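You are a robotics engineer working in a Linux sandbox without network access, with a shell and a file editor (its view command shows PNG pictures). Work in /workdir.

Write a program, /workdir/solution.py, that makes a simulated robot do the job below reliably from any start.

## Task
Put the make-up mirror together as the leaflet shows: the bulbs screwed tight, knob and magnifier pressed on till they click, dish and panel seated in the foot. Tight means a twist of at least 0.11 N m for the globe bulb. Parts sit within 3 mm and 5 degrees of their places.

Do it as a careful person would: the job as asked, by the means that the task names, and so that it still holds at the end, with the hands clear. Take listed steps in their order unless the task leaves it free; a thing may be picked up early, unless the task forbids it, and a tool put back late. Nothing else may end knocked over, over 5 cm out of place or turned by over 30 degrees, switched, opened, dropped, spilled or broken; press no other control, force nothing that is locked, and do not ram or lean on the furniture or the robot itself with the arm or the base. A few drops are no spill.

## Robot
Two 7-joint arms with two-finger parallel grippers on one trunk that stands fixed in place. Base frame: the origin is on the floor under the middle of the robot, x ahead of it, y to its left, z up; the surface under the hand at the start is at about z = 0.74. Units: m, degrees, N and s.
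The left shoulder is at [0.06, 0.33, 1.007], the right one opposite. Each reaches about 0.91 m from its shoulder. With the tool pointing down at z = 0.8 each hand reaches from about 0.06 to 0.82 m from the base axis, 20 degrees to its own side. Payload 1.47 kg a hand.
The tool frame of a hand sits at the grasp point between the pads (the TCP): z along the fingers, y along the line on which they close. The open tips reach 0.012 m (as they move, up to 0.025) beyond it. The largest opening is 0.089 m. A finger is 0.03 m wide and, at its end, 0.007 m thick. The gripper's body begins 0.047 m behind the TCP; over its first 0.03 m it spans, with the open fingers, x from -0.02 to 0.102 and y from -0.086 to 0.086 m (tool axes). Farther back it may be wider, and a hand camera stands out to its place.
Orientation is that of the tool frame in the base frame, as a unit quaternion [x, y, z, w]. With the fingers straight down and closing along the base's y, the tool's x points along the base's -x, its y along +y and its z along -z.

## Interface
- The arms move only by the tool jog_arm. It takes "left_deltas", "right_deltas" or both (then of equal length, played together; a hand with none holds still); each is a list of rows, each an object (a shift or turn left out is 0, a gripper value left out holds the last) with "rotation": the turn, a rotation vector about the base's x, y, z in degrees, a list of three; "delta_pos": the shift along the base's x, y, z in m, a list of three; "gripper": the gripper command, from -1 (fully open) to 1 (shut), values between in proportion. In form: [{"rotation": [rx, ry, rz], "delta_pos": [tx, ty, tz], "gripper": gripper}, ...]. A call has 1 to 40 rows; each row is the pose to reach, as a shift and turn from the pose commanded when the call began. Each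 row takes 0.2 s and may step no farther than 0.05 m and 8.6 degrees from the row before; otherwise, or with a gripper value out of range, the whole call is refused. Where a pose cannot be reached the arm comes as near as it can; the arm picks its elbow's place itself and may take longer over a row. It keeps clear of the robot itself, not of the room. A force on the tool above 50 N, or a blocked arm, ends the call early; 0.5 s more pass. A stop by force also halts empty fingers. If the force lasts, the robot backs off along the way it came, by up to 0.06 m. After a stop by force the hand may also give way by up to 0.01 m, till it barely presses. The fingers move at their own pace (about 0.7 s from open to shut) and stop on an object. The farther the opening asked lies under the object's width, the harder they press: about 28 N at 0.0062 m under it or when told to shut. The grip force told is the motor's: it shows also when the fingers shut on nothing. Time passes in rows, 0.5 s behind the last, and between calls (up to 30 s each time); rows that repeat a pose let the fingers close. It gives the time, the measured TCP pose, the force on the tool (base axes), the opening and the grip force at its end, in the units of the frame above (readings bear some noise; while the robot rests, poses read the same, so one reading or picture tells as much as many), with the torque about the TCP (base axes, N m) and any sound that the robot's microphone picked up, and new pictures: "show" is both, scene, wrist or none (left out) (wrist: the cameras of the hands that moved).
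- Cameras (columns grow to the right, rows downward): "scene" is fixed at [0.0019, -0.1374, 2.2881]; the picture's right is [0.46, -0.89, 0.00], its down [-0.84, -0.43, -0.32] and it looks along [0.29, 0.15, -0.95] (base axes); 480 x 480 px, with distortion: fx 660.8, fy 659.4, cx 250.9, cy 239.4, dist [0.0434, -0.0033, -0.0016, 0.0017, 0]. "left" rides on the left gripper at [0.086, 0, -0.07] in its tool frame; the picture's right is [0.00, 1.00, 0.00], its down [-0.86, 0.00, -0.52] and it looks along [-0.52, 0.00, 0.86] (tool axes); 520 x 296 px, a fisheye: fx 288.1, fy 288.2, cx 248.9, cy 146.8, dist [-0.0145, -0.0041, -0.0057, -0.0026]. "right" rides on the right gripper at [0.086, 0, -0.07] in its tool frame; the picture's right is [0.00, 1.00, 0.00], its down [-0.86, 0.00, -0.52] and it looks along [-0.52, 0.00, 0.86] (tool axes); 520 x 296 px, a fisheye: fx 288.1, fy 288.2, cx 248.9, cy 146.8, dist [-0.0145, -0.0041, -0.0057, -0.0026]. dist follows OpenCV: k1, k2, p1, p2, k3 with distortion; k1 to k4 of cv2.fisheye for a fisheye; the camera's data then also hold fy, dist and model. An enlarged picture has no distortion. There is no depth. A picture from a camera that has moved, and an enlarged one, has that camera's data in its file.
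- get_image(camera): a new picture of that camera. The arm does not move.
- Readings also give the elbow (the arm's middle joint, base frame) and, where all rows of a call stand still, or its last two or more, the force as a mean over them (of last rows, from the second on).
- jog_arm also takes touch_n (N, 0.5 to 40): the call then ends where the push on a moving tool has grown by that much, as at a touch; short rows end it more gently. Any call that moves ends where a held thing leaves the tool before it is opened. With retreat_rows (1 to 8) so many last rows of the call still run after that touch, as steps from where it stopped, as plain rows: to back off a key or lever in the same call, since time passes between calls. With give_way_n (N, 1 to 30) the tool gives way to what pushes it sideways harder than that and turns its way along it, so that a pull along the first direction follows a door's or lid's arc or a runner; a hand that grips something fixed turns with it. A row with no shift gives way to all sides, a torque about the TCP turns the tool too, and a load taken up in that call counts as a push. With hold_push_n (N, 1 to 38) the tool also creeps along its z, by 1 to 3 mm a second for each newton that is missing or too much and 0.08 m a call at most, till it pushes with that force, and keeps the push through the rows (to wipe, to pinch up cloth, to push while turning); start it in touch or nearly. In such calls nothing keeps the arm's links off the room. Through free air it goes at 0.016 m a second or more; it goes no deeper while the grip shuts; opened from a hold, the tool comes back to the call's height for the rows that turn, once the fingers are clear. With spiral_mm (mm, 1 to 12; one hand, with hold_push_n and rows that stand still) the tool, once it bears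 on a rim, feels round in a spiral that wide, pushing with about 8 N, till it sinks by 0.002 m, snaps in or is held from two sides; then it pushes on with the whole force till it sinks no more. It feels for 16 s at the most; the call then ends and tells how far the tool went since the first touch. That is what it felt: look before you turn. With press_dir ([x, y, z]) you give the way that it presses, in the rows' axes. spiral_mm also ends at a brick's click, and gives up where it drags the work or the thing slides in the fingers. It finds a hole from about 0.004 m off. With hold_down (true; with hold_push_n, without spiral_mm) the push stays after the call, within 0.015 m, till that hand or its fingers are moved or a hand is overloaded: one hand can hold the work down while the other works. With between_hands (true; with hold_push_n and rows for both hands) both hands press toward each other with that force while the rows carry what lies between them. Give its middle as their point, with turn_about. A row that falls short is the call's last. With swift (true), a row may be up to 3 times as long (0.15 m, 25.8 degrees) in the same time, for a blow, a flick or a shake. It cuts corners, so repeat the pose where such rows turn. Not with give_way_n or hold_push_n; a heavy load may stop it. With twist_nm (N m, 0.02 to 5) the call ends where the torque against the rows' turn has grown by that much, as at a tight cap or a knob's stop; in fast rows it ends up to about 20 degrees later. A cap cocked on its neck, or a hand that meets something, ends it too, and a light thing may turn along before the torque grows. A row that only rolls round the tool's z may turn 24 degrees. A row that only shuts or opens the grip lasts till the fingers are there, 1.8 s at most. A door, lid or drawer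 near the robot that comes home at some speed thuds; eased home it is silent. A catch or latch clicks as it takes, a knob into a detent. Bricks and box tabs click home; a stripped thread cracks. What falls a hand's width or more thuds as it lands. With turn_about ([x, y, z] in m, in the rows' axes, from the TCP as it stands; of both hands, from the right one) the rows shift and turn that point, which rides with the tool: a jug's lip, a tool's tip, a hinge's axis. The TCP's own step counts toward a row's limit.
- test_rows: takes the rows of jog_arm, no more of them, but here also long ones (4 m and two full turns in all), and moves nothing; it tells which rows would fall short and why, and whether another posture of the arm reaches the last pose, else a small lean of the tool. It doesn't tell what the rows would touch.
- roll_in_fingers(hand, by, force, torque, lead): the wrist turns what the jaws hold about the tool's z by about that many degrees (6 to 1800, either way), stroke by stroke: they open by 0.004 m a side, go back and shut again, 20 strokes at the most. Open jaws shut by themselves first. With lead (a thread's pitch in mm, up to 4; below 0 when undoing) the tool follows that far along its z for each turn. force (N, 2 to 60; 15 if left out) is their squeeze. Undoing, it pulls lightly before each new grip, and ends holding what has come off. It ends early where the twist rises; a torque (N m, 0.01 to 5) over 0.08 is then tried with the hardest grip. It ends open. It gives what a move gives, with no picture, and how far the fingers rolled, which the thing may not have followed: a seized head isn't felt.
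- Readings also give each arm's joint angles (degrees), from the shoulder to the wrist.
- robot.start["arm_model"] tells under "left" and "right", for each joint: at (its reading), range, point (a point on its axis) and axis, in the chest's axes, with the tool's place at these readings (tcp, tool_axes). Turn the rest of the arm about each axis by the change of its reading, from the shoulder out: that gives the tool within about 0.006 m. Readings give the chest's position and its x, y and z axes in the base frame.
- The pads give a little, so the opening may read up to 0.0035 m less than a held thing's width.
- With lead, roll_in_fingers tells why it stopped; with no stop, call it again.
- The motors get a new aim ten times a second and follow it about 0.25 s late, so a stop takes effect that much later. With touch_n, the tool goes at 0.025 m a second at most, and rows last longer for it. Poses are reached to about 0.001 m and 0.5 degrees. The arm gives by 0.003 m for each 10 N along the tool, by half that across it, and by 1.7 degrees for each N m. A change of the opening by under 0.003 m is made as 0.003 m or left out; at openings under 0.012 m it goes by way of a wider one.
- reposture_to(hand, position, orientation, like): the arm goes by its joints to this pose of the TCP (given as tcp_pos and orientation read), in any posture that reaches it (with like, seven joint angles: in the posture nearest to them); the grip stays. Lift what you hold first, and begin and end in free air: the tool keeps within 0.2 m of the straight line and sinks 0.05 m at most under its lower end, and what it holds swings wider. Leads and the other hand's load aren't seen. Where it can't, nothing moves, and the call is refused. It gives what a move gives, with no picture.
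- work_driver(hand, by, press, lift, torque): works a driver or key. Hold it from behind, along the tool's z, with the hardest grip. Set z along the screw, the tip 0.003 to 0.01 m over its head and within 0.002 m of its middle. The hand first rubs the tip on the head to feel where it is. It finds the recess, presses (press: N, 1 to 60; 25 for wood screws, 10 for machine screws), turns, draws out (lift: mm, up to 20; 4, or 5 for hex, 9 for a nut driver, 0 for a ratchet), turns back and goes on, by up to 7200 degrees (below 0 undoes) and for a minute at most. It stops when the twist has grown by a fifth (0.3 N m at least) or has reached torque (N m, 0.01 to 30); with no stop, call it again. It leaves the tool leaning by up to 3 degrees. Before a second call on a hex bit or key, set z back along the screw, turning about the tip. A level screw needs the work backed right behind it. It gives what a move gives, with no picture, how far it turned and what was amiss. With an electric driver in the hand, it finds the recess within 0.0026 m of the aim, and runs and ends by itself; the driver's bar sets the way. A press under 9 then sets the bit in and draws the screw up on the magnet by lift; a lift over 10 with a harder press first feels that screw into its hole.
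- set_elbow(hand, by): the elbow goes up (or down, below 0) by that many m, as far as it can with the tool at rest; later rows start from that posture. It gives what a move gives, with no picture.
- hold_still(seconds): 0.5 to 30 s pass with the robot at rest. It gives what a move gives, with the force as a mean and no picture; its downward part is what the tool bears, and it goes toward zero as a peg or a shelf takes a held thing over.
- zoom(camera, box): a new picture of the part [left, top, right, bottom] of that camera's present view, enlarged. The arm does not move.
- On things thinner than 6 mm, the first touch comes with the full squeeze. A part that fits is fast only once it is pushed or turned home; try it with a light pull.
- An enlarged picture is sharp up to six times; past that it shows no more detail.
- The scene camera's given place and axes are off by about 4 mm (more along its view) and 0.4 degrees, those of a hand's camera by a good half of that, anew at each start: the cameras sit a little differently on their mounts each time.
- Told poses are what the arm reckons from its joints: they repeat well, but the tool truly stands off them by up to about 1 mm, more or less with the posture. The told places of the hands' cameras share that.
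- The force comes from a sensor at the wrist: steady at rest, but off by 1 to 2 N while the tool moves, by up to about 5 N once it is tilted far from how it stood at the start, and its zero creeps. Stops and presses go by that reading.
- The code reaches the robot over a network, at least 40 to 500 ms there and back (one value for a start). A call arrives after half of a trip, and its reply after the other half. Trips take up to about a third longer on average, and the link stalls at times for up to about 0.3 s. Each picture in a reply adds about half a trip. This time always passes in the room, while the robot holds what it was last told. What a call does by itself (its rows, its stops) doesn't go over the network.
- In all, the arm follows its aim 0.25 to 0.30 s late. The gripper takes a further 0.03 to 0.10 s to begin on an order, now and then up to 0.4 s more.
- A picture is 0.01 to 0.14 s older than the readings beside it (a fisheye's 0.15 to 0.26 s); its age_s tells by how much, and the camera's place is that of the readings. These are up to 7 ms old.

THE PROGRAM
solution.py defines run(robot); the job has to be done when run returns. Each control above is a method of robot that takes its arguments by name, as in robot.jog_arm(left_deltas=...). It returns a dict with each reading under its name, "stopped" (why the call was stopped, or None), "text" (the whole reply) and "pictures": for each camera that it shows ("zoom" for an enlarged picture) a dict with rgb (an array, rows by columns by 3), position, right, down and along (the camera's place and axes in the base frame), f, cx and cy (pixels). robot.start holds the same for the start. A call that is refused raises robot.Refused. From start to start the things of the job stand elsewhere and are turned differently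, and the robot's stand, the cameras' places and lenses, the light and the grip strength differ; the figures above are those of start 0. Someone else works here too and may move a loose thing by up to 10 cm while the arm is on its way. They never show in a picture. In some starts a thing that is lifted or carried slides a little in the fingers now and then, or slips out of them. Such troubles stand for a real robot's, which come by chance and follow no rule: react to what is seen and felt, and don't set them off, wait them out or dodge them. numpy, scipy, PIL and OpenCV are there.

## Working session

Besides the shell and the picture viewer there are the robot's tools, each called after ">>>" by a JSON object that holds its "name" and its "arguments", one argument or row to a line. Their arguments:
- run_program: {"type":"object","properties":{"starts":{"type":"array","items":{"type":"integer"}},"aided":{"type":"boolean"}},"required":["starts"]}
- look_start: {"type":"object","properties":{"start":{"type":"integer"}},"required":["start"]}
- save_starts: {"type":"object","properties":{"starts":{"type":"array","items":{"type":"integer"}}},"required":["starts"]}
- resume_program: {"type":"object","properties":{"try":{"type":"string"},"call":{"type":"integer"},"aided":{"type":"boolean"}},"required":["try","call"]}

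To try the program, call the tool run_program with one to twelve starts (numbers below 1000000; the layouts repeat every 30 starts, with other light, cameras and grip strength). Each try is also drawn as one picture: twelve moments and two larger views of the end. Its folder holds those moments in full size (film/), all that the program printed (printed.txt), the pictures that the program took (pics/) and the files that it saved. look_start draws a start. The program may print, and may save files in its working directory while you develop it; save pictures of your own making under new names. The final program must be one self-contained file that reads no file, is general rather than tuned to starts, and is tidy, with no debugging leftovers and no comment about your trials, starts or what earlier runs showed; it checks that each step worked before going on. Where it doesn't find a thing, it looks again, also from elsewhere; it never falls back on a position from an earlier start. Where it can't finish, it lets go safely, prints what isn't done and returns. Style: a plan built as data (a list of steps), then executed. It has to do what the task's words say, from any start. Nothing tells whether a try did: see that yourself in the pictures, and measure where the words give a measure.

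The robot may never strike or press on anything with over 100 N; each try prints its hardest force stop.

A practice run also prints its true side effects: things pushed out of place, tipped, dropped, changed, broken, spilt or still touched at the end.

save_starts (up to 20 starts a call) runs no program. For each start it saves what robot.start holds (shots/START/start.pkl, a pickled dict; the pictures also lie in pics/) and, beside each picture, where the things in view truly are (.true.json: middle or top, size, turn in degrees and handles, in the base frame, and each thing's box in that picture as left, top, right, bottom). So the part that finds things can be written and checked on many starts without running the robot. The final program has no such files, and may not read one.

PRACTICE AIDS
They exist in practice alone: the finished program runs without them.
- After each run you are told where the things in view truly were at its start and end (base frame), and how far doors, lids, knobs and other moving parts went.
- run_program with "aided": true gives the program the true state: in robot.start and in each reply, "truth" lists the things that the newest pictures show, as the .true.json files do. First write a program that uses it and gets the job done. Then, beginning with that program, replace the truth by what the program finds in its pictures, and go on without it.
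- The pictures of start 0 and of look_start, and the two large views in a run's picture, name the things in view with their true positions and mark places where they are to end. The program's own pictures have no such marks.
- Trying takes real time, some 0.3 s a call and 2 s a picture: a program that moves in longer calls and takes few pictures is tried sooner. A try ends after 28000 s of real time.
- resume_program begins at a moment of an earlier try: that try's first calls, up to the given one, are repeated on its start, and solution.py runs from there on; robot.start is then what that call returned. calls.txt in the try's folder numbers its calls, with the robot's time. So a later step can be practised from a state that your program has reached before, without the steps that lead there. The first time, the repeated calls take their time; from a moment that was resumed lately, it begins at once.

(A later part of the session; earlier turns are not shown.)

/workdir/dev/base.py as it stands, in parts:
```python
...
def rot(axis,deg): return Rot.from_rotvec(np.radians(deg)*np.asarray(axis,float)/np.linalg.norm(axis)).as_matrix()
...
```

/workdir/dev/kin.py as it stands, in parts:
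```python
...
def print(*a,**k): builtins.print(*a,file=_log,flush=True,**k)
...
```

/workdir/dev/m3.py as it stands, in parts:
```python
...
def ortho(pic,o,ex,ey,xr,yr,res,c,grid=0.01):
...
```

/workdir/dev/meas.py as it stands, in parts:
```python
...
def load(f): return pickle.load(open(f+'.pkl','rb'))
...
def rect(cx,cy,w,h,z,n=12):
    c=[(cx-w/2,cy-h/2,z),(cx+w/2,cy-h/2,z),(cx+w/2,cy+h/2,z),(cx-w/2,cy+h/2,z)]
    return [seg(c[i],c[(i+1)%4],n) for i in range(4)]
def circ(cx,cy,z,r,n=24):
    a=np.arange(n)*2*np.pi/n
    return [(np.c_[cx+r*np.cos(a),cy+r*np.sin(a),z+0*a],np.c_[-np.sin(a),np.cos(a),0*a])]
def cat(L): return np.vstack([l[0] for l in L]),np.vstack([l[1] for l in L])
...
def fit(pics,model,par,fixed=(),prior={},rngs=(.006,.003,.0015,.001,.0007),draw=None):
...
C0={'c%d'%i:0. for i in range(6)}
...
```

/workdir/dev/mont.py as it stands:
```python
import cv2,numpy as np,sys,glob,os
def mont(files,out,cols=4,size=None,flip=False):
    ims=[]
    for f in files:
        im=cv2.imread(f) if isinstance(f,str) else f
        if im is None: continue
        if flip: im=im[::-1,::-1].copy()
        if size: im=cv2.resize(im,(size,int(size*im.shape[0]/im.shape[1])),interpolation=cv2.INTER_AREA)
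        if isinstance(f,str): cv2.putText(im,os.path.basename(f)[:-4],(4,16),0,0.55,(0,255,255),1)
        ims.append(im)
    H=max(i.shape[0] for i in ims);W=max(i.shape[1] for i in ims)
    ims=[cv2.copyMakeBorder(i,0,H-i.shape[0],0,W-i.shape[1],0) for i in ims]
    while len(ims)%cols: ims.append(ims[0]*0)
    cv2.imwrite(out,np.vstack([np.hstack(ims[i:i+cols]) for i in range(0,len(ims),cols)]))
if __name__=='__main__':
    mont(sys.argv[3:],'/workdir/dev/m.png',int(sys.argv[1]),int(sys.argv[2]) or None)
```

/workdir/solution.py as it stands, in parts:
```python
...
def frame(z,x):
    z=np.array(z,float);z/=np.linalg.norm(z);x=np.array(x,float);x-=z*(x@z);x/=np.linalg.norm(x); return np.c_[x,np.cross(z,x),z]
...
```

View /workdir/dev/m.png

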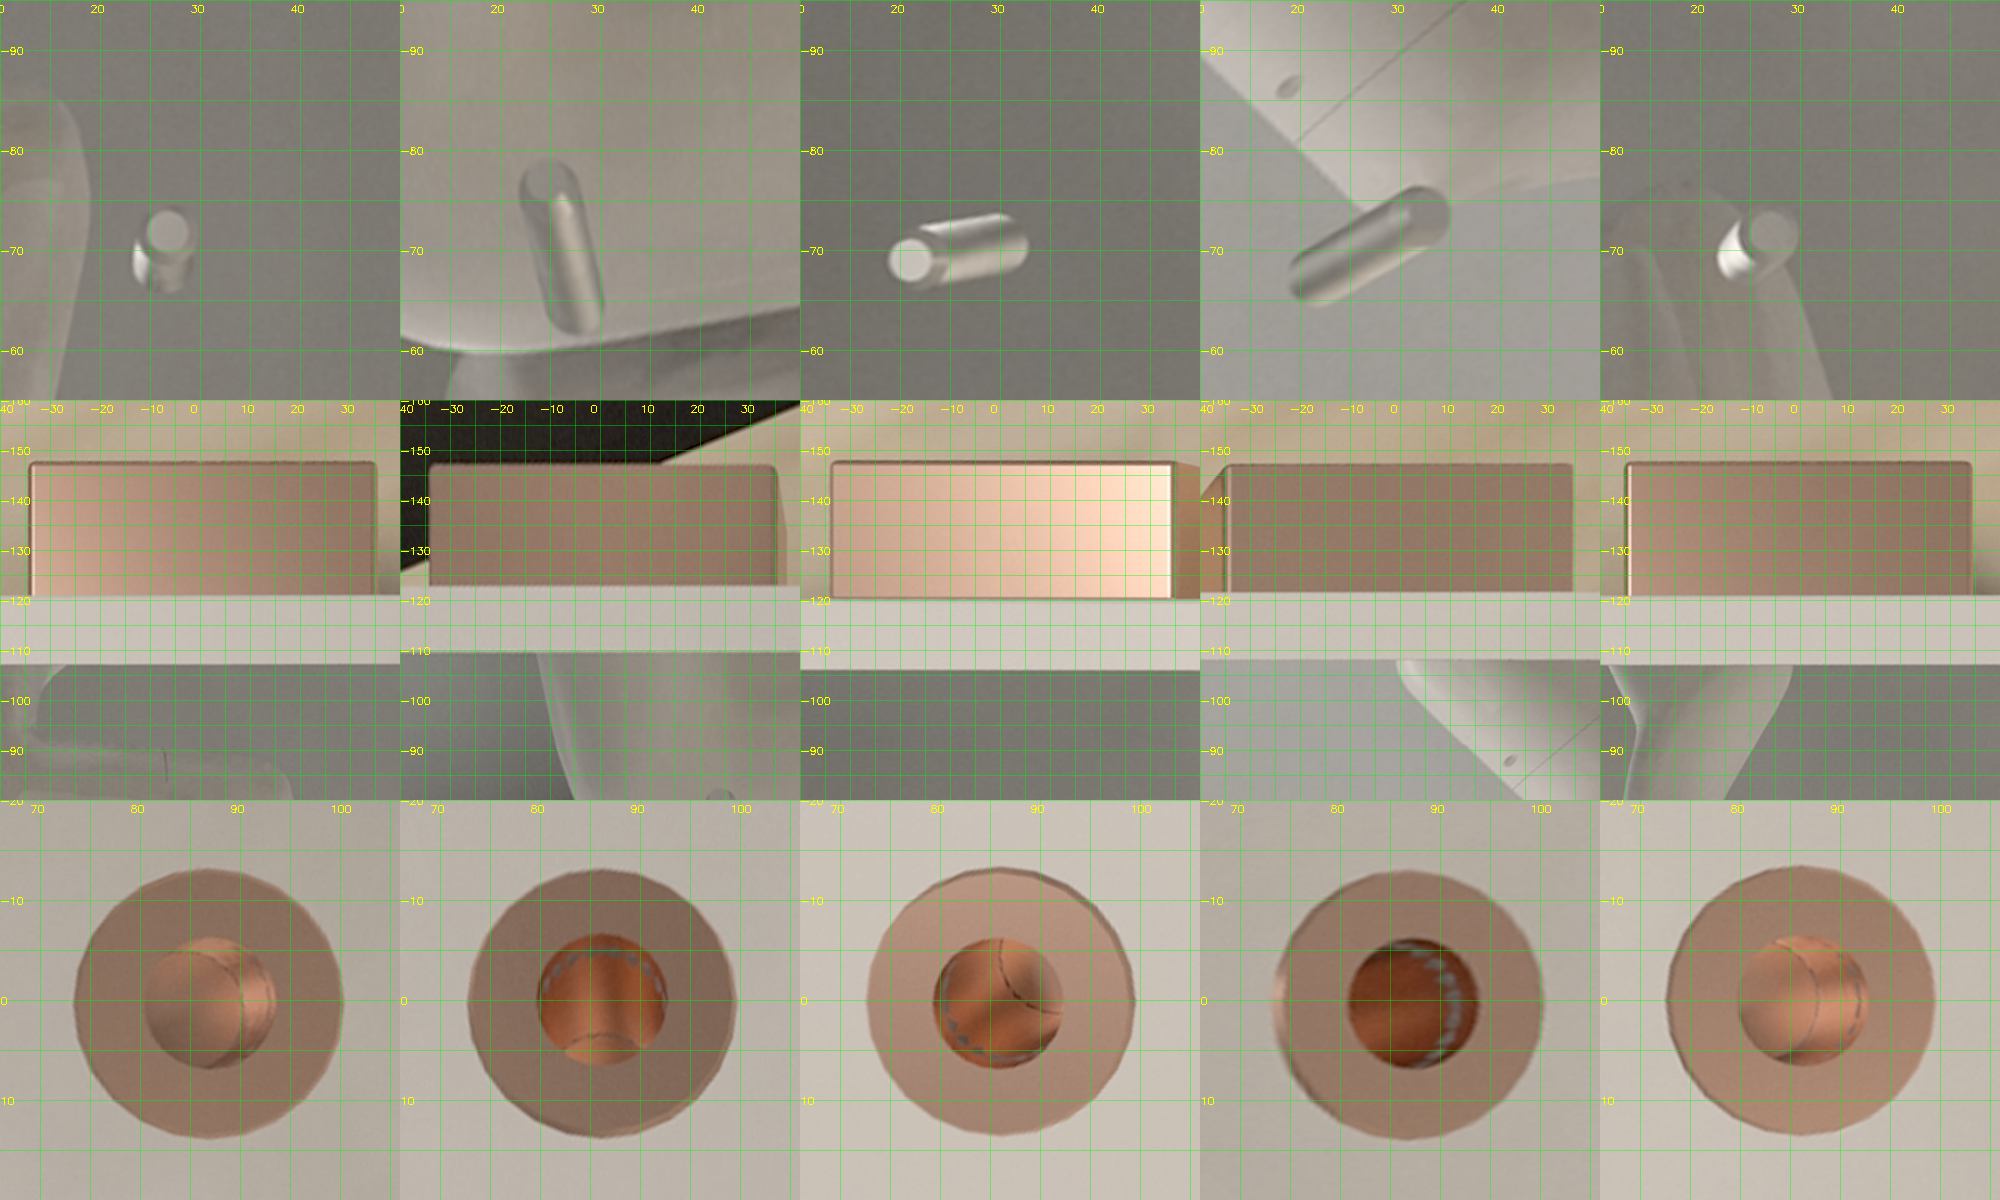

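```bash
cd /workdir/dev; cat > m6.py <<'E'
exec(open('/workdir/dev/m3.py').read().split("if __name__")[0])
pics=[load(f'/workdir/runs/005_start0/{n}{i}') for n in('tray','hole','dish','mag','knob') for i in range(4)]
def tray(p,pic):
    L=circ(p['hx'],p['hy'],p['hz'],p['hr'],16)+circ(p['hx']-p['hp'],p['hy'],p['hz'],p['hr'],16)
    L+=circ(p['mx'],p['my'],.758,.026,24)+rect(p['dx'],p['dy'],.052,.034,.768,8)+circ(p['kx'],p['ky'],.761,.0125,16)
    return cat(L)
par=dict(C0,hx=.374,hy=-.106,hz=.758,hr=.006,hp=.062,mx=.449,my=-.189,dx=.362,dy=-.177,kx=.296,ky=-.177)
par=fit(pics,tray,par,rngs=(.004,.003,.002,.0015,.001,.0007),prior={'c0':.003,'c1':.003,'c2':.005,'c3':.004,'c4':.004,'c5':.004})
cc=np.array([par['c%d'%i] for i in range(6)]); X,Y,Z=np.eye(3)
ims=[ortho(pics[i],np.array([.374,-.121,par['hz']]),X,Y,(-.125,.125),(-.125,.125),.0005,cc,.01) for i in range(4)]
for n,o,az in(('b1',[.539,-.135,.7565],175),('b2',[.433,-.317,.7565],-161)):
  for i in range(4):
    pic=load(f'/workdir/runs/005_start0/{n}{i}'); o=np.array(o); ax=rot(Z,az)@X; v=o-pic['position']; ey=np.cross(v,ax); ey/=np.linalg.norm(ey)
    print(n,i,np.degrees(np.arccos(v@ax/np.linalg.norm(v))))
    ims.append(ortho(pic,o,ax,ey,(-.03,.03),(-.03,.03),.00012,cc,.005))
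mont(ims,'/workdir/dev/m.png',4)
E
python3 m6.py
```

```text
median 0.25252817416492684 {'c0': -0.00069, 'c1': -0.00035, 'c2': -0.02021, 'c3': 4e-05, 'c4': 0.01049, 'c5': -0.00368, 'hx': 0.37183, 'hy': -0.10229, 'hz': 0.75703, 'hr': 0.00692, 'hp': 0.06606, 'mx': 0.4518, 'my': -0.18808, 'dx': 0.35789, 'dy': -0.17924, 'kx': 0.28918, 'ky': -0.1781}
b1 0 109.58036885246611
b1 1 80.36810465644965
b1 2 113.0619799662058
b1 3 119.99664997013141
b2 0 84.25340238351329
b2 1 53.05114378533224
b2 2 99.15380752390949
b2 3 83.92813602392587
```

View /workdir/dev/m.png

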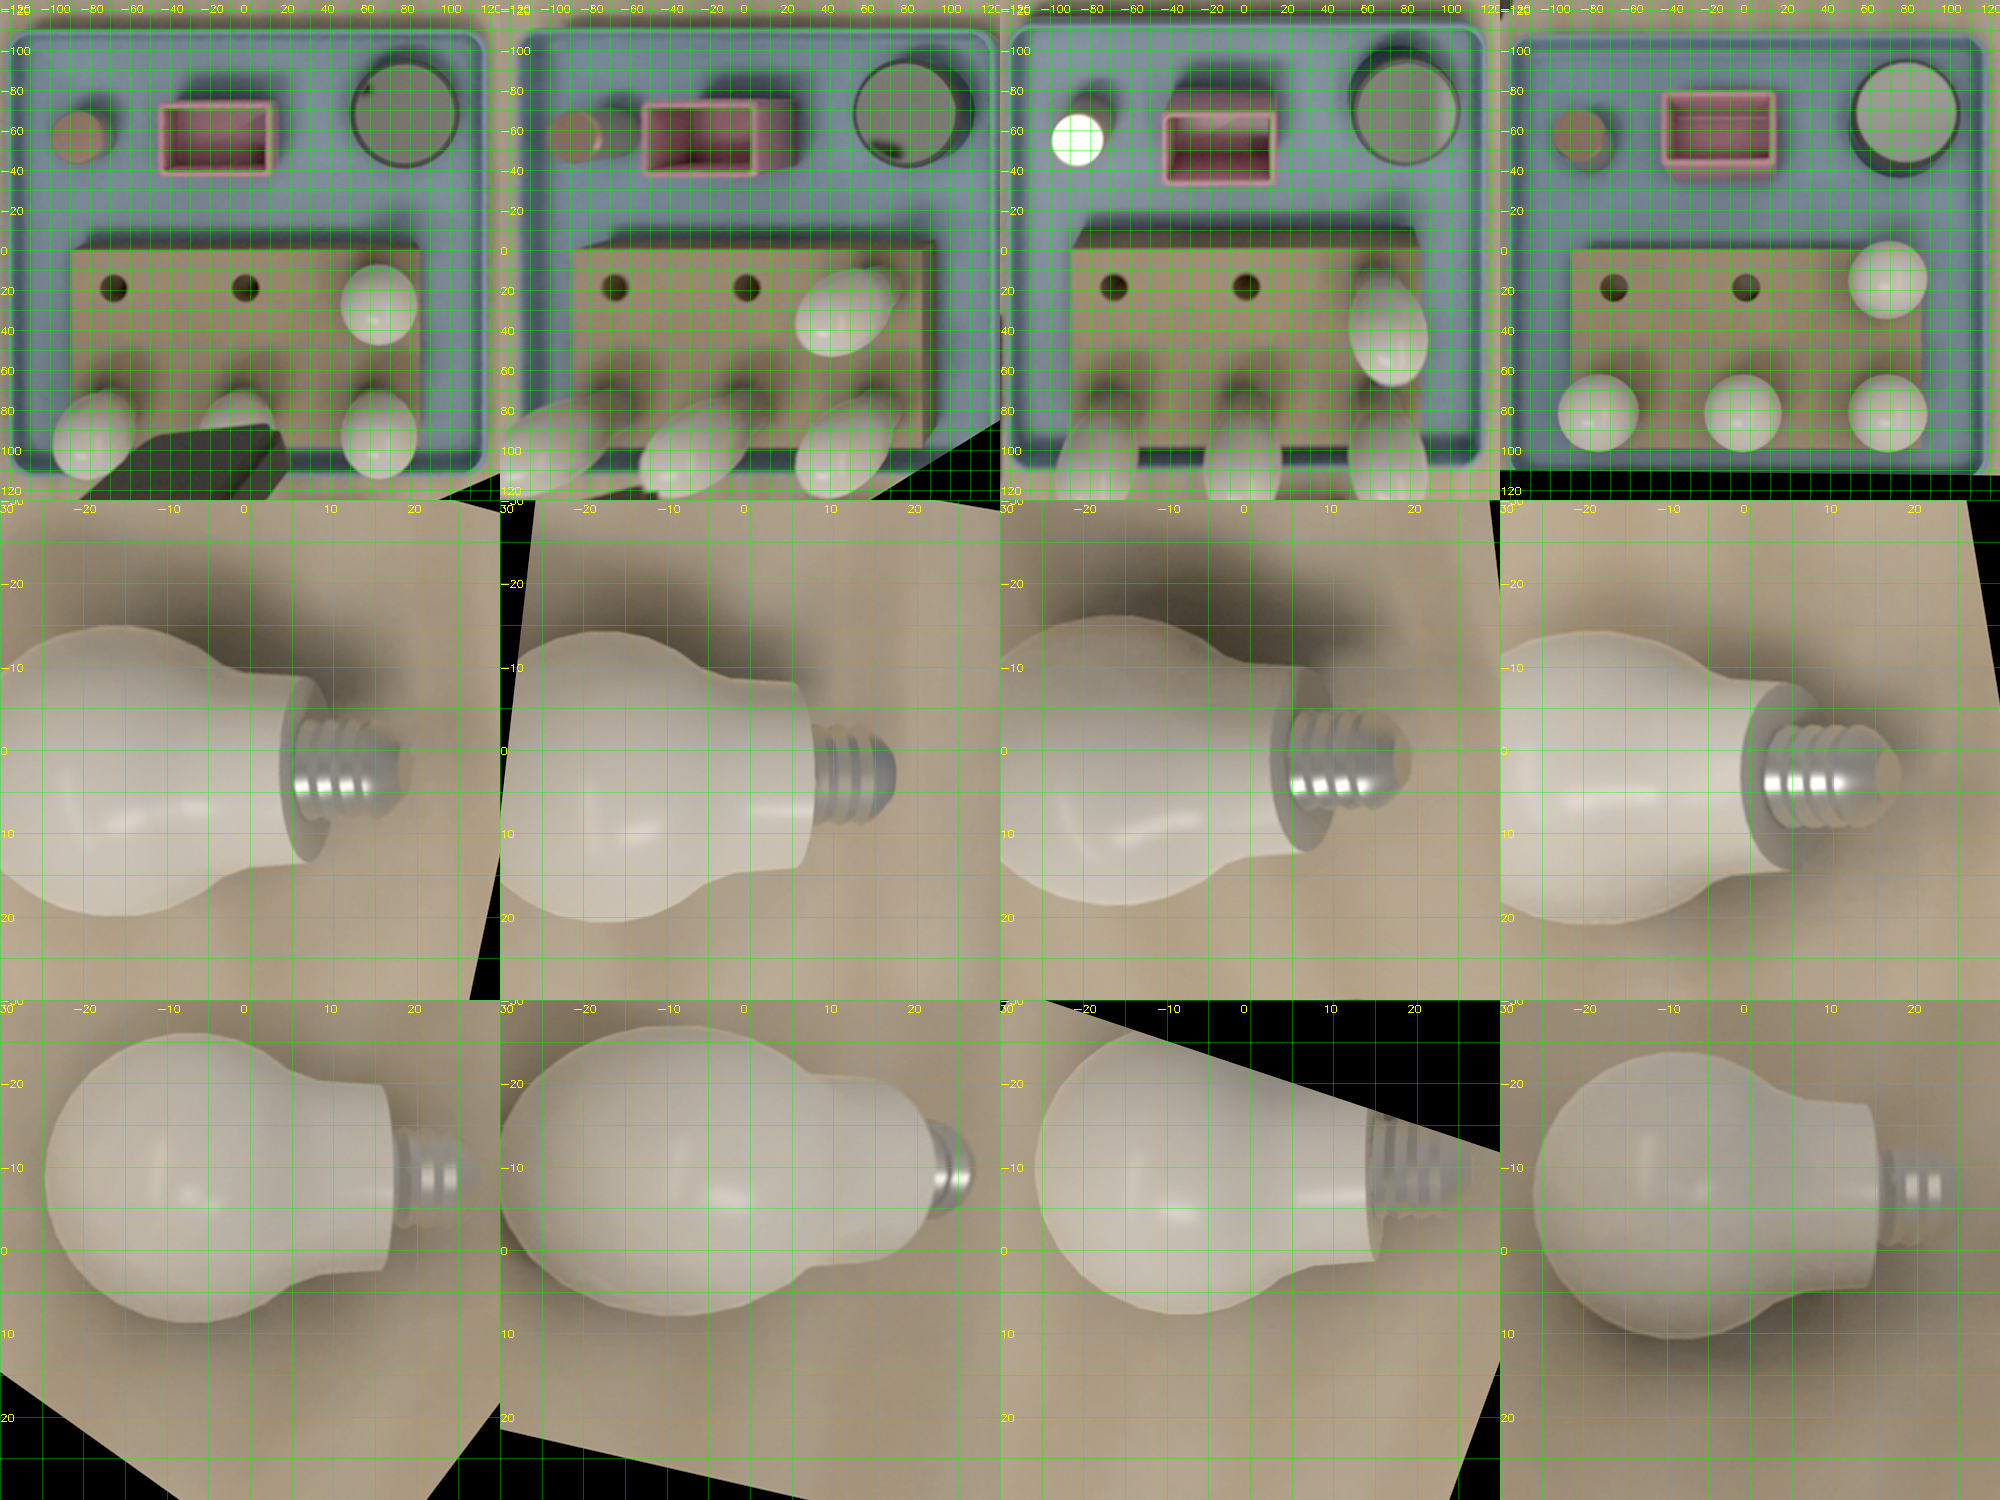

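```bash
mkdir -p /workdir/dev/src; cd /workdir/dev/src; cat > 10_geometry.py <<'E'
"""Puts the lighted make-up mirror together in the order of its leaflet.

The hand cameras find every part by fitting its outline to the edges in their pictures; the
parts are looked at again just before each grasp and each fit. Lengths are in m, angles in
degrees (joint angles in radians), forces in N.
"""
import heapq

import cv2
import numpy as np
from scipy.ndimage import map_coordinates, maximum_filter
from scipy.optimize import least_squares
from scipy.spatial.transform import Rotation

X, Y, Z = np.eye(3)


class Trouble(Exception):
    """A step did not work; it may be tried again."""


# ------------------------------------------------------------------------------- geometry

def unit(v):
    v = np.asarray(v, float)
    return v / np.linalg.norm(v, axis=-1, keepdims=True)


def distance(a, b):
    return float(np.linalg.norm(np.subtract(a, b)))


def angle_between(a, b):
    return float(np.degrees(np.arccos(np.clip(unit(a) @ unit(b), -1, 1))))


def turn(axis, degrees):
    return Rotation.from_rotvec(unit(axis) * degrees, degrees=True).as_matrix()


def heading(azimuth, elevation=0.0):
    a, e = np.radians([azimuth, elevation])
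    return np.array([np.cos(a) * np.cos(e), np.sin(a) * np.cos(e), np.sin(e)])


def azimuth_of(v):
    return float(np.degrees(np.arctan2(v[1], v[0])))


def axes(z, x):
    """The orientation with this z axis and with its x axis as near to x as can be."""
    z = unit(z)
    x = unit(x - z * (z @ x))
    return np.column_stack([x, np.cross(z, x), z])


class Pose:
    """A place and an orientation. Called with points, it takes them out of its own frame."""

    def __init__(self, p=(0, 0, 0), R=np.eye(3)):
        self.p, self.R = np.array(p, float), np.array(R, float)
        self.x, self.y, self.z = self.R.T

    def __call__(self, points):
        return np.asarray(points, float) @ self.R.T + self.p

    def __matmul__(self, other):
        return Pose(self(other.p), self.R @ other.R)

    def inv(self):
        return Pose(-self.p @ self.R, self.R.T)

    def shifted(self, by):
        return Pose(self.p + by, self.R)

    def turned(self, axis, degrees, about):
        R = turn(axis, degrees)
        return Pose(about + R @ (self.p - about), R @ self.R)

    def nudged(self, six):
        """Shifted by six[:3] and turned by the rotation vector six[3:] (rad), in its own axes."""
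        return self @ Pose(six[:3], Rotation.from_rotvec(six[3:]).as_matrix())

    def turn_to(self, other):
        return Rotation.from_matrix(other.R @ self.R.T).as_rotvec(degrees=True)

    def toward(self, other, share):
        R = Rotation.from_rotvec(self.turn_to(other) * share, degrees=True).as_matrix()
        return Pose(self.p + share * (other.p - self.p), R @ self.R)


def flat(p, azimuth):
    return Pose(p, turn(Z, azimuth))


class Solid:
    """A box, or a cylinder round its z axis, grown by a radius."""

    def __init__(self, pose, half=(0, 0, 0), grown=0.0, cylinder=False):
        self.pose, self.half, self.grown, self.cylinder = pose, np.array(half), grown, cylinder
        self.reach = np.abs(pose.R) @ self.half + grown

    def distance(self, points):
        d = np.abs((points - self.pose.p) @ self.pose.R)
        if self.cylinder:
            d = np.column_stack([np.hypot(d[:, 0], d[:, 1]), d[:, 2]]) - self.half[1:]
        else:
            d = d - self.half
        outside = np.linalg.norm(np.maximum(d, 0), axis=1)
        return outside + np.minimum(d.max(axis=1), 0) - self.grown


def block(pose, xs, ys, zs):
    low, high = np.array([xs, ys, zs]).T
    return Solid(pose @ Pose((low + high) / 2), (high - low) / 2)


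def drum(pose, radius, low, high):
    middle = pose @ Pose([0, 0, (low + high) / 2])
    return Solid(middle, (radius, radius, (high - low) / 2), cylinder=True)


def gap(balls, solids, most=0.1):
    """The least distance between balls (rows of x, y, z, radius) and solids."""
    points, radii = balls[:, :3], balls[:, 3]
    low, high = (points - radii[:, None]).min(axis=0), (points + radii[:, None]).max(axis=0)
    for solid in solids:
        middle = solid.pose.p
        if np.maximum(low - middle - solid.reach, middle - solid.reach - high).max() < most:
            most = min(most, float((solid.distance(points) - radii).min()))
    return most


def balls_at(points, radius=0.0):
    points = np.atleast_2d(points)
    return np.column_stack([points, np.broadcast_to(radius, len(points))])


def carried(pose, balls):
    return balls_at(pose(balls[:, :3]), balls[:, 3])


def lattice(xs, ys, zs):
    return np.stack(np.meshgrid(xs, ys, zs, indexing="ij"), axis=-1).reshape(-1, 3)


E
cat > 20_arm.py <<'E'
# ------------------------------------------------------------------------- the robot's body

FULL_OPENING = 0.089
CAMERA_ON_TOOL = Pose([0.086, 0, -0.07], axes([-0.516, 0, 0.8565], Y))


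def fingertip(opening):
    """How far the fingertips reach beyond the TCP; they swing on links."""
    return np.sqrt(0.057 ** 2 - (opening / 2 - 0.008) ** 2) - 0.0315


def finger_points(opening):
    """Points on the finger of the tool's +y side: pad, rib, pivots and knuckle."""
    y, z = opening / 2, fingertip(opening)
    across = np.linspace(-0.0155, 0.0155, 5)
    knuckle = np.interp(opening, [0, 0.033, FULL_OPENING], [0.052, 0.068, 0.087])
    behind = np.interp(opening, [0, 0.033, FULL_OPENING], [0.038, 0.045, 0.068])
    return np.vstack([
        lattice(across, [y, y + 0.007], z - np.linspace(0, 0.04, 5)),
        lattice([-0.008, 0.008], [y + 0.0135], z - np.linspace(0.01, 0.04, 4)),
        lattice([-0.014, 0.014], [y + 0.018], [z - 0.045]),
        lattice([-0.011, 0.011], [y + 0.025], [z - 0.052]),
        lattice([-0.011, 0.011], [y + 0.033], [z - 0.06]),
        lattice([-0.007, 0.007], [knuckle], [-behind, -behind - 0.006])])


PALM = np.vstack([
    balls_at(lattice([-0.012, 0.012], np.linspace(-0.042, 0.042, 6), [-0.057, -0.075]), 0.012),
    balls_at(lattice([0], np.linspace(-0.022, 0.022, 3), [-0.095, -0.12]), 0.031),
    balls_at(lattice([0], [0], np.linspace(-0.14, -0.26, 7)), 0.043),
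    balls_at(lattice([-0.052], [-0.017, 0, 0.017], [-0.086, -0.101, -0.116]), 0.006),
    balls_at([[0.093, 0, -0.083], [0.07, 0, -0.097], [0.05, 0, -0.11]], [0.023, 0.009, 0.009])])


def hand_balls(opening):
    finger = finger_points(opening)
    return np.vstack([balls_at(finger), balls_at(finger * [1, -1, 1]), PALM])


class Chain:
    """Kinematics of one arm, for many postures at once."""

    def __init__(self, start, side):
        model = start["arm_model"][side]
        chest = Pose(start["chest position"], np.transpose(start["chest axes"]))
        self.zero = np.radians(model["at"])
        self.low, self.high = np.radians(model["range"]).T
        self.points = chest(model["point"])
        self.axes = unit(np.array(model["axis"]) @ chest.R.T)
        self.tool = chest @ Pose(model["tcp"], axes(model["tool_axes"][2], model["tool_axes"][0]))
        self.cross = np.array([np.cross(np.eye(3), axis) for axis in self.axes])

    def forward(self, q):
        """Tool places, tool orientations, joint places and joint axes."""
        d = (np.atleast_2d(q) - self.zero)[..., None, None]
        turns = np.eye(3) + np.sin(d) * self.cross + (1 - np.cos(d)) * (self.cross @ self.cross)
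        R, shift = np.tile(np.eye(3), (len(d), 1, 1)), np.zeros((len(d), 3))
        points, directions = np.empty((2, len(d), 7, 3))
        for i in range(7):
            points[:, i], directions[:, i] = R @ self.points[i] + shift, R @ self.axes[i]
            R = R @ turns[:, i]
            shift = points[:, i] - R @ self.points[i]
        return R @ self.tool.p + shift, R @ self.tool.R, points, directions

    def pose(self, q):
        p, R = self.forward(q)[:2]
        return Pose(p[0], R[0])

    def solve(self, pose, seeds, rounds=25):
        """Postures that reach the pose, each with the third joint of its seed; which do."""
        q = np.array(seeds, float)
        for _ in range(rounds):
            p, R, points, directions = self.forward(q)
            spin = Rotation.from_matrix(pose.R @ R.transpose(0, 2, 1)).as_rotvec()
            error = np.hstack([pose.p - p, 0.3 * spin])
            size = np.linalg.norm(error, axis=1)
            if size.max() < 1e-4:
                break
            J = np.concatenate([np.cross(directions, p[:, None] - points), 0.3 * directions], 2)
            J[:, 2] = 0
            damping = (1e-6 + 0.01 * size)[:, None, None] * np.eye(6)
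            normal = J.transpose(0, 2, 1) @ J + damping
            step = (J @ np.linalg.solve(normal, error[..., None]))[..., 0]
            q += step / np.maximum(1, np.abs(step).max(axis=1, keepdims=True) / 0.5)
        return q, size < 3e-4

    def slack(self, q):
        """Degrees left to the nearest end of a joint."""
        return np.degrees(np.minimum(q - self.low, self.high - q).min(axis=-1))

    def postures(self, pose):
        toward = pose.p - 0.25 * pose.z - self.points[0]
        swing = np.radians(azimuth_of(toward)) * np.sign(self.axes[0, 2])
        seeds = [[swing - third, 0.2, third, 2.0, fifth, sixth, 0]
                 for third in np.radians(np.arange(-60, 61, 15))
                 for fifth, sixth in ((0, 1.2), (1.8, 1.4), (-1.8, 1.4), (0, -0.8))]
        q, good = self.solve(pose, seeds)
        q[:, ::2] = (q[:, ::2] + np.pi) % (2 * np.pi) - np.pi
        q = q[good & (self.slack(q) > 4)]
        return q[np.unique(np.round(q, 1) + 0.0, axis=0, return_index=True)[1]]

    def link_balls(self, q):
        """Balls round the upper arm, elbow, forearm and wrist."""
        _, _, points, directions = self.forward(q)
        shoulder, elbow, wrist = points[0, [1, 3, 5]]
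        bend = wrist + directions[0, 4] * (directions[0, 4] @ (elbow - wrist))
        return np.vstack([
            balls_at(np.linspace(shoulder, elbow, 5)[1:], 0.065),
            balls_at(elbow + np.outer([-0.06, 0.06], directions[0, 3]), 0.06),
            balls_at(np.linspace(bend, wrist, 7), 0.05),
            balls_at(wrist + np.outer([-0.055, 0.055], directions[0, 5]), 0.045)])


class Arm:
    """One arm: its readings, its camera and its moves."""

    def __init__(self, robot, side, room):
        self.robot, self.side, self.room = robot, side, room
        self.chain = Chain(robot.start, side)
        self.lens = Pose()              # how the camera truly sits, against its told place
        self.load = np.empty((0, 4))    # balls round what the hand holds, in the tool frame
        self.other = None
        self.read(robot.start)
        self.aim = self.pose            # the pose last commanded

    def read(self, reply):
        own = {key[len(self.side) + 1:]: value for key, value in reply.items()
               if key.startswith(self.side + "_")}
        self.pose = Pose(own["tcp_pos"], Rotation.from_quat(own["orientation"]).as_matrix())
        self.q = np.radians(own["joint angles"])
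        self.force, self.torque = np.array(own["wrist_force"]), np.array(own["torque"])
        self.opening = own["width"]

    def call(self, control, **arguments):
        try:
            reply = getattr(self.robot, control)(**arguments)
        except self.robot.Refused as refusal:
            raise Trouble(f"{control} was refused: {refusal}") from None
        if self.side + "_tcp_pos" in reply:
            self.read(reply)
            self.other.read(reply)
        return reply

    def rest(self, seconds=0.5):
        return self.call("hold_still", seconds=seconds)

    # Straight moves.

    def play(self, rows, **options):
        """Plays rows of (pose, opening or None). Returns the reply of the last call."""
        for first in range(0, len(rows), 40):
            deltas = []
            for pose, opening in rows[first:first + 40]:
                deltas.append({"delta_pos": (pose.p - self.aim.p).tolist(),
                               "rotation": self.aim.turn_to(pose).tolist()})
                if opening is not None:
                    deltas[-1]["gripper"] = float(np.clip(1 - 2 * opening / FULL_OPENING, -1, 1))
            reply = self.call("jog_arm", **{self.side + "_deltas": deltas}, **options)
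            if "out of reach" in reply["text"]:
                self.aim = self.pose
                raise Trouble(f"the {self.side} hand fell short of a pose")
            if reply["stopped"]:
                self.aim = self.pose
                if not options:
                    raise Trouble(f"the {self.side} hand was stopped: {reply['stopped']}")
                break
            self.aim = pose
        return reply

    def line(self, goal, step=0.025, swing=7.0, opening=None, **options):
        """Goes straight to the goal, by at most step and swing in each row."""
        rows = max(1.0, distance(goal.p, self.aim.p) / step,
                   np.linalg.norm(self.aim.turn_to(goal)) / swing)
        shares = np.linspace(0, 1, int(np.ceil(rows)) + 1)[1:]
        return self.play([(self.aim.toward(goal, s), opening) for s in shares], **options)

    def shift(self, by, **options):
        return self.line(self.aim.shifted(by), **options)

    def settle_at(self, goal, **options):
        """Goes to the goal through free air and takes up what the servo leaves over."""
        self.aim = self.pose
        self.line(goal, **options)
        if distance(goal.p, self.pose.p) > 0.0005:
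            self.shift(goal.p - self.pose.p)
        self.aim = self.pose

    def touch(self, by, force):
        """Feels its way along a shift. Tells whether it met something."""
        return bool(self.shift(by, step=0.002, touch_n=force)["stopped"])

    def open(self, opening):
        return self.play([(self.aim, opening)])

    def grip(self, width):
        """Shuts the fingers and checks that they hold something of that width."""
        self.open(0)
        if not self.holds(width):
            raise Trouble(f"the fingers stopped at {self.opening:.4f} m, not at {width} m")

    def holds(self, width):
        return -0.004 < self.opening - width < 0.002

    # Moves through free air.

    def solids(self):
        """This arm as the other one has to keep clear of it."""
        shoulder = self.chain.points[0]
        hand = balls_at([[0, 0, 0.005], [0, 0.03, -0.06], [0, -0.03, -0.06], [0.09, 0, -0.085],
                         [-0.01, 0, -0.11], [0, 0, -0.17], [0, 0, -0.23]],
                        [0.02 + self.opening / 2, 0.035, 0.035, 0.025, 0.055, 0.048, 0.048])
        balls = np.vstack([self.chain.link_balls(self.q), carried(self.pose, hand)])
        return [Solid(Pose(ball[:3]), grown=ball[3]) for ball in balls] + [
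            Solid(Pose(shoulder - 0.2 * Z), (0, 0, 0.2), 0.07), Solid(Pose(shoulder), grown=0.11)]

    def obstacles(self, skip=()):
        return self.room.solids(skip) + self.other.solids()

    def link_gap(self, q, solids):
        own_column = Solid(Pose(self.chain.points[0] - 0.2 * Z), (0, 0, 0.2), 0.07)
        links = self.chain.link_balls(q)
        return min(gap(links, solids), gap(links[-5:], [own_column]))

    def posture(self, poses, skip=()):
        """The best posture at the first pose from which the arm can follow all the others."""
        track = [self.chain.postures(poses[0])]
        if not len(track[0]):
            return None
        good = np.ones(len(track[0]), bool)
        for pose in poses[1:]:
            q, solved = self.chain.solve(pose, track[-1])
            good &= solved & (self.chain.slack(q) > 4) & (np.abs(q - track[-1]).max(axis=1) < 1.2)
            track.append(q)
        solids, best = self.obstacles(skip), (np.inf, None)
        for way in np.stack(track, axis=1)[good]:
            room = min(self.link_gap(q, solids) for q in way[[0, len(way) // 2, -1]])
            elbow = self.chain.forward(way)[2][:, 3, 2].min()
            cost = (np.abs(way[0] - self.q) @ [0.4, 0.4, 0.3, 0.3, 0.3, 0.3, 0.1]
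                    + 60 * max(0.0, 0.06 - room) + 8 * max(0.0, 1.2 - elbow) + 0.5 * abs(way[0, 2])
                    + 0.08 * max(0.0, 15 - self.chain.slack(way[:, :6].mean(axis=0).tolist() + [0]))
                    + (len(poses) > 1) * 8 * max(0.0, 0.45 - np.abs(way[:, 5]).min()))
            if room > 0.01 and cost < best[0]:
                best = (cost, way[0])
        return best[1]

    def leg_is_clear(self, a, b, solids, hand, margin):
        count = 2 + int(np.abs(b - a).max() / 0.05)
        way = np.linspace(a, b, count)
        places, orientations = self.chain.forward(way)[:2]
        chord = np.linspace(places[0], places[-1], count)
        if (np.linalg.norm(places - chord, axis=1).max() > 0.16
                or places[:, 2].min() < min(places[0, 2], places[-1, 2]) - 0.035):
            return False
        for i in np.argsort(np.abs(np.arange(count) - count / 2)):
            if (gap(carried(Pose(places[i], orientations[i]), hand), solids, margin) < margin
                    or i % 2 and self.link_gap(way[i], solids) < 0.008):
                return False
        return True

    def route(self, goal, skip):
        """The shortest clear chain of postures to the goal posture, over raised stations."""
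        solids, hand = self.obstacles(skip), np.vstack([hand_balls(self.opening), self.load])
        ends = [gap(carried(self.chain.pose(q), hand), solids) for q in (self.q, goal)]
        margin = min(0.022, 0.8 * min(ends) - 0.001)
        if self.leg_is_clear(self.q, goal, solids, hand, margin):
            return [goal]
        stations = [self.q, goal]
        for share in (0, 0.25, 0.5, 0.75, 1):
            between = self.q + share * (goal - self.q)
            pose = self.chain.pose(between)
            home = unit((self.chain.points[0] + 0.25 * X - pose.p) * [1, 1, 0])
            for by in (0.05 * Z, 0.12 * Z, 0.22 * Z, -0.07 * pose.z, 0.06 * Z + 0.1 * home,
                       0.15 * Z + 0.18 * home, 0.1 * Z - 0.1 * X):
                q, solved = self.chain.solve(pose.shifted(by), [between])
                if solved[0] and self.chain.slack(q[0]) > 4:
                    stations.append(q[0])
        queue, reached = [(0.0, [0])], set()
        while queue:
            length, way = heapq.heappop(queue)
            if way[-1] in reached or len(way) > 1 and not self.leg_is_clear(
                    stations[way[-2]], stations[way[-1]], solids, hand, margin):
                continue
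            if way[-1] == 1:
                return [stations[i] for i in way[1:]]
            reached.add(way[-1])
            for i in set(range(len(stations))) - reached:
                leg = 0.4 + np.linalg.norm(stations[i] - stations[way[-1]])
                heapq.heappush(queue, (length + leg, way + [i]))
        raise Trouble(f"no clear way for the {self.side} arm")

    def travel(self, pose, q=None, skip=()):
        """Goes to the pose by the joints, round everything known to be in the room."""
        q = self.posture([pose], skip) if q is None else q
        if q is None:
            raise Trouble(f"a pose is out of the {self.side} arm's reach")
        for station in self.route(q, skip):
            goal = pose if station is q else self.chain.pose(station)
            reply = self.call("reposture_to", hand=self.side, position=goal.p.tolist(),
                              orientation=Rotation.from_matrix(goal.R).as_quat().tolist(),
                              like=np.degrees(station).tolist())
            self.aim = self.pose
            if reply["stopped"]:
                raise Trouble(f"the {self.side} arm was stopped: {reply['stopped']}")

    # The camera.

    def view(self, around=None):
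        """A picture of this hand's camera: all of it, or enlarged to hold these points."""
        if around is None:
            picture = self.call("get_image", camera=self.side)["pictures"][self.side]
            return View(picture, self)
        whole = self.robot.start["pictures"][self.side]
        height, width = whole["rgb"].shape[:2]
        pixels = project(whole, (self.pose @ CAMERA_ON_TOOL @ self.lens).inv()(around))
        low, high = pixels.min(axis=0), pixels.max(axis=0)
        half = np.minimum(max(44.0, (high - low).max() / 2), [width / 2, height / 2])
        middle = np.clip((low + high) / 2, half, [width, height] - half)
        box = np.round(np.concatenate([middle - half, middle + half])).astype(int).tolist()
        return View(self.call("zoom", camera=self.side, box=box)["pictures"]["zoom"], self)


E
cat > 30_view.py <<'E'
# ------------------------------------------------------------------------------- pictures

def project(picture, local):
    """Pixels of points given in the camera's frame."""
    x, y, z = np.moveaxis(np.asarray(local), -1, 0)
    if picture.get("model") == "fisheye":
        r = np.maximum(np.hypot(x, y), 1e-9)
        t = np.arctan2(r, z)
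        scale = t * np.polyval([*picture["dist"][3::-1], 1], t * t) / r
    else:
        scale = 1 / np.maximum(z, 1e-6)
    return np.stack([picture["cx"] + picture["f"] * x * scale,
                     picture["cy"] + picture.get("fy", picture["f"]) * y * scale], axis=-1)


class View:
    """A picture of a hand camera, with where it was taken from."""

    def __init__(self, picture, arm):
        self.picture, self.tool, self.opening = picture, arm.pose, arm.opening
        self.told = Pose(picture["position"], axes(picture["along"], np.array(picture["right"])))
        self.camera = self.told @ arm.lens
E
cd ..; cat > build.sh <<'E'
#!/bin/sh
# usage: build.sh [extra dev files...]
cd /workdir/dev; cat src/*.py "$@" > /workdir/solution.py
E
cat > x_collect.py <<'E'

import pickle
class Room0:
    def solids(self, skip=()):
        return [block(Pose(),(-.2,1.2),(-1,1),(0,.8)), block(Pose(),(-.2,1.2),(-1,-.5),(0,2)), block(Pose(),(.62,1),(-.25,.45),(0,1.0))]
def camera_at(p, along, up):
    return Pose(p, axes(along, np.cross(along, up))) @ CAMERA_ON_TOOL.inv()
def run(robot):
    room=Room0(); L,R=Arm(robot,'left',room),Arm(robot,'right',room); L.other,R.other=R,L
    out={}
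    def keep(n,v): out[n]=dict(picture=v.picture,p=v.tool.p,R=v.tool.R,w=v.opening)
    def fingers(a,tag):
        a.rest()
        f=finger_points(a.opening)[:50]
        for s in (1,-1): keep(f'{a.side}_finger{tag}{s}',a.view(a.pose(f*[1,s,1])))
    for a,views in ((R,[(.28,-.2,8),(.52,-.2,0),(.33,.08,12)]),(L,[(.33,.36,8),(.42,.25,35)])):
        for i,(x,y,t) in enumerate(views):
            if i==0 and a is L: R.travel(camera_at([.35,-.25,1.16],-Z,X))
            if i==2: L.travel(camera_at([.3,.45,1.16],-Z,X))
            a.travel(camera_at([x,y,1.16],heading(0,t-90),X)); a.rest()
            keep(f'{a.side}_{i}',a.view())
            print(a.side,i,np.degrees(a.q).round())
            if i==0:
                fingers(a,'a'); a.open(0.033); fingers(a,'b'); a.open(0); print('force',robot.hold_still(seconds=.5)[a.side+'_finger_force']); a.open(1)
    pickle.dump(out,open('data.pkl','wb'))
E
sh build.sh x_collect.py
```

```text
(no output)
```

>>> {"name": "run_program", "arguments": {
  "starts": [0]
}}

```text
start 0: the program crashed; ended at 4 s after 1 calls; force stops 0; side effects: none; picture: runs/015_start0/film.png
truly, at the start (base frame, m): mirror foot middle [0.395, 0.127, 0.762], turned -104.0 degrees; mirror panel middle [0.377, 0.424, 0.782], turned -68.0 degrees; pink ring dish middle [0.362, -0.177, 0.756], turned 0.0 degrees; globe bulb middle [0.312, -0.049, 0.771], turned 90.0 degrees; globe bulb middle [0.374, -0.049, 0.771], turned 90.0 degrees; globe bulb middle [0.436, -0.049, 0.771], turned 90.0 degrees; globe bulb middle [0.539, -0.135, 0.756], turned 175.0 degrees; globe bulb middle [0.433, -0.317, 0.756], turned -161.0 degrees; globe bulb middle [0.436, -0.106, 0.771], turned 90.0 degrees; dimmer knob middle [0.296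, -0.177, 0.752], turned 90.0 degrees; round magnifier middle [0.449, -0.189, 0.751], turned -53.0 degrees; mirror leaflet middle [0.73, 0.202, 0.873], turned -85.0 degrees; blue parts tray middle [0.374, -0.121, 0.749], turned -90.0 degrees; foam mirror rest middle [0.39, 0.43, 0.755], turned -68.0 degrees
truly, at the end (base frame, m): mirror foot middle [0.395, 0.127, 0.762], turned -104.0 degrees; mirror panel middle [0.377, 0.424, 0.782], turned -68.0 degrees; pink ring dish middle [0.362, -0.177, 0.756], turned 0.0 degrees; globe bulb middle [0.312, -0.049, 0.771], turned 90.0 degrees; globe bulb middle [0.374, -0.049, 0.771], turned 90.0 degrees; globe bulb middle [0.436, -0.049, 0.771], turned 90.0 degrees; globe bulb middle [0.539, -0.135, 0.756], turned 175.0 degrees; globe bulb middle [0.433, -0.317, 0.756], turned -161.0 degrees; globe bulb middle [0.436, -0.106, 0.771], turned 90.0 degrees; dimmer knob middle [0.296, -0.177, 0.752], turned 90.0 degrees; round magnifier middle [0.449, -0.189, 0.751], turned -53.0 degrees; blue parts tray middle [0.374, -0.121, 0.749], turned -90.0 degrees; mirror leaflet middle [0.73, 0.202, 0.873], turned -85.0 degrees
Traceback (most recent call last):
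  File "solution.py", line 509, in run
    a.travel(camera_at([x,y,1.16],heading(0,t-90),X)); a.rest()
    ~~~~~~~~^^^^^^^^^^^^^^^^^^^^^^^^^^^^^^^^^^^^^^^^^
  File "solution.py", line 449, in travel
    raise Trouble(f"the {self.side} arm was stopped: {reply['stopped']}")
<run_path>.Trouble: the right arm was stopped: stopped (right hand): the arm was blocked (forearm on something outside); the commanded pose is now the measured one
```

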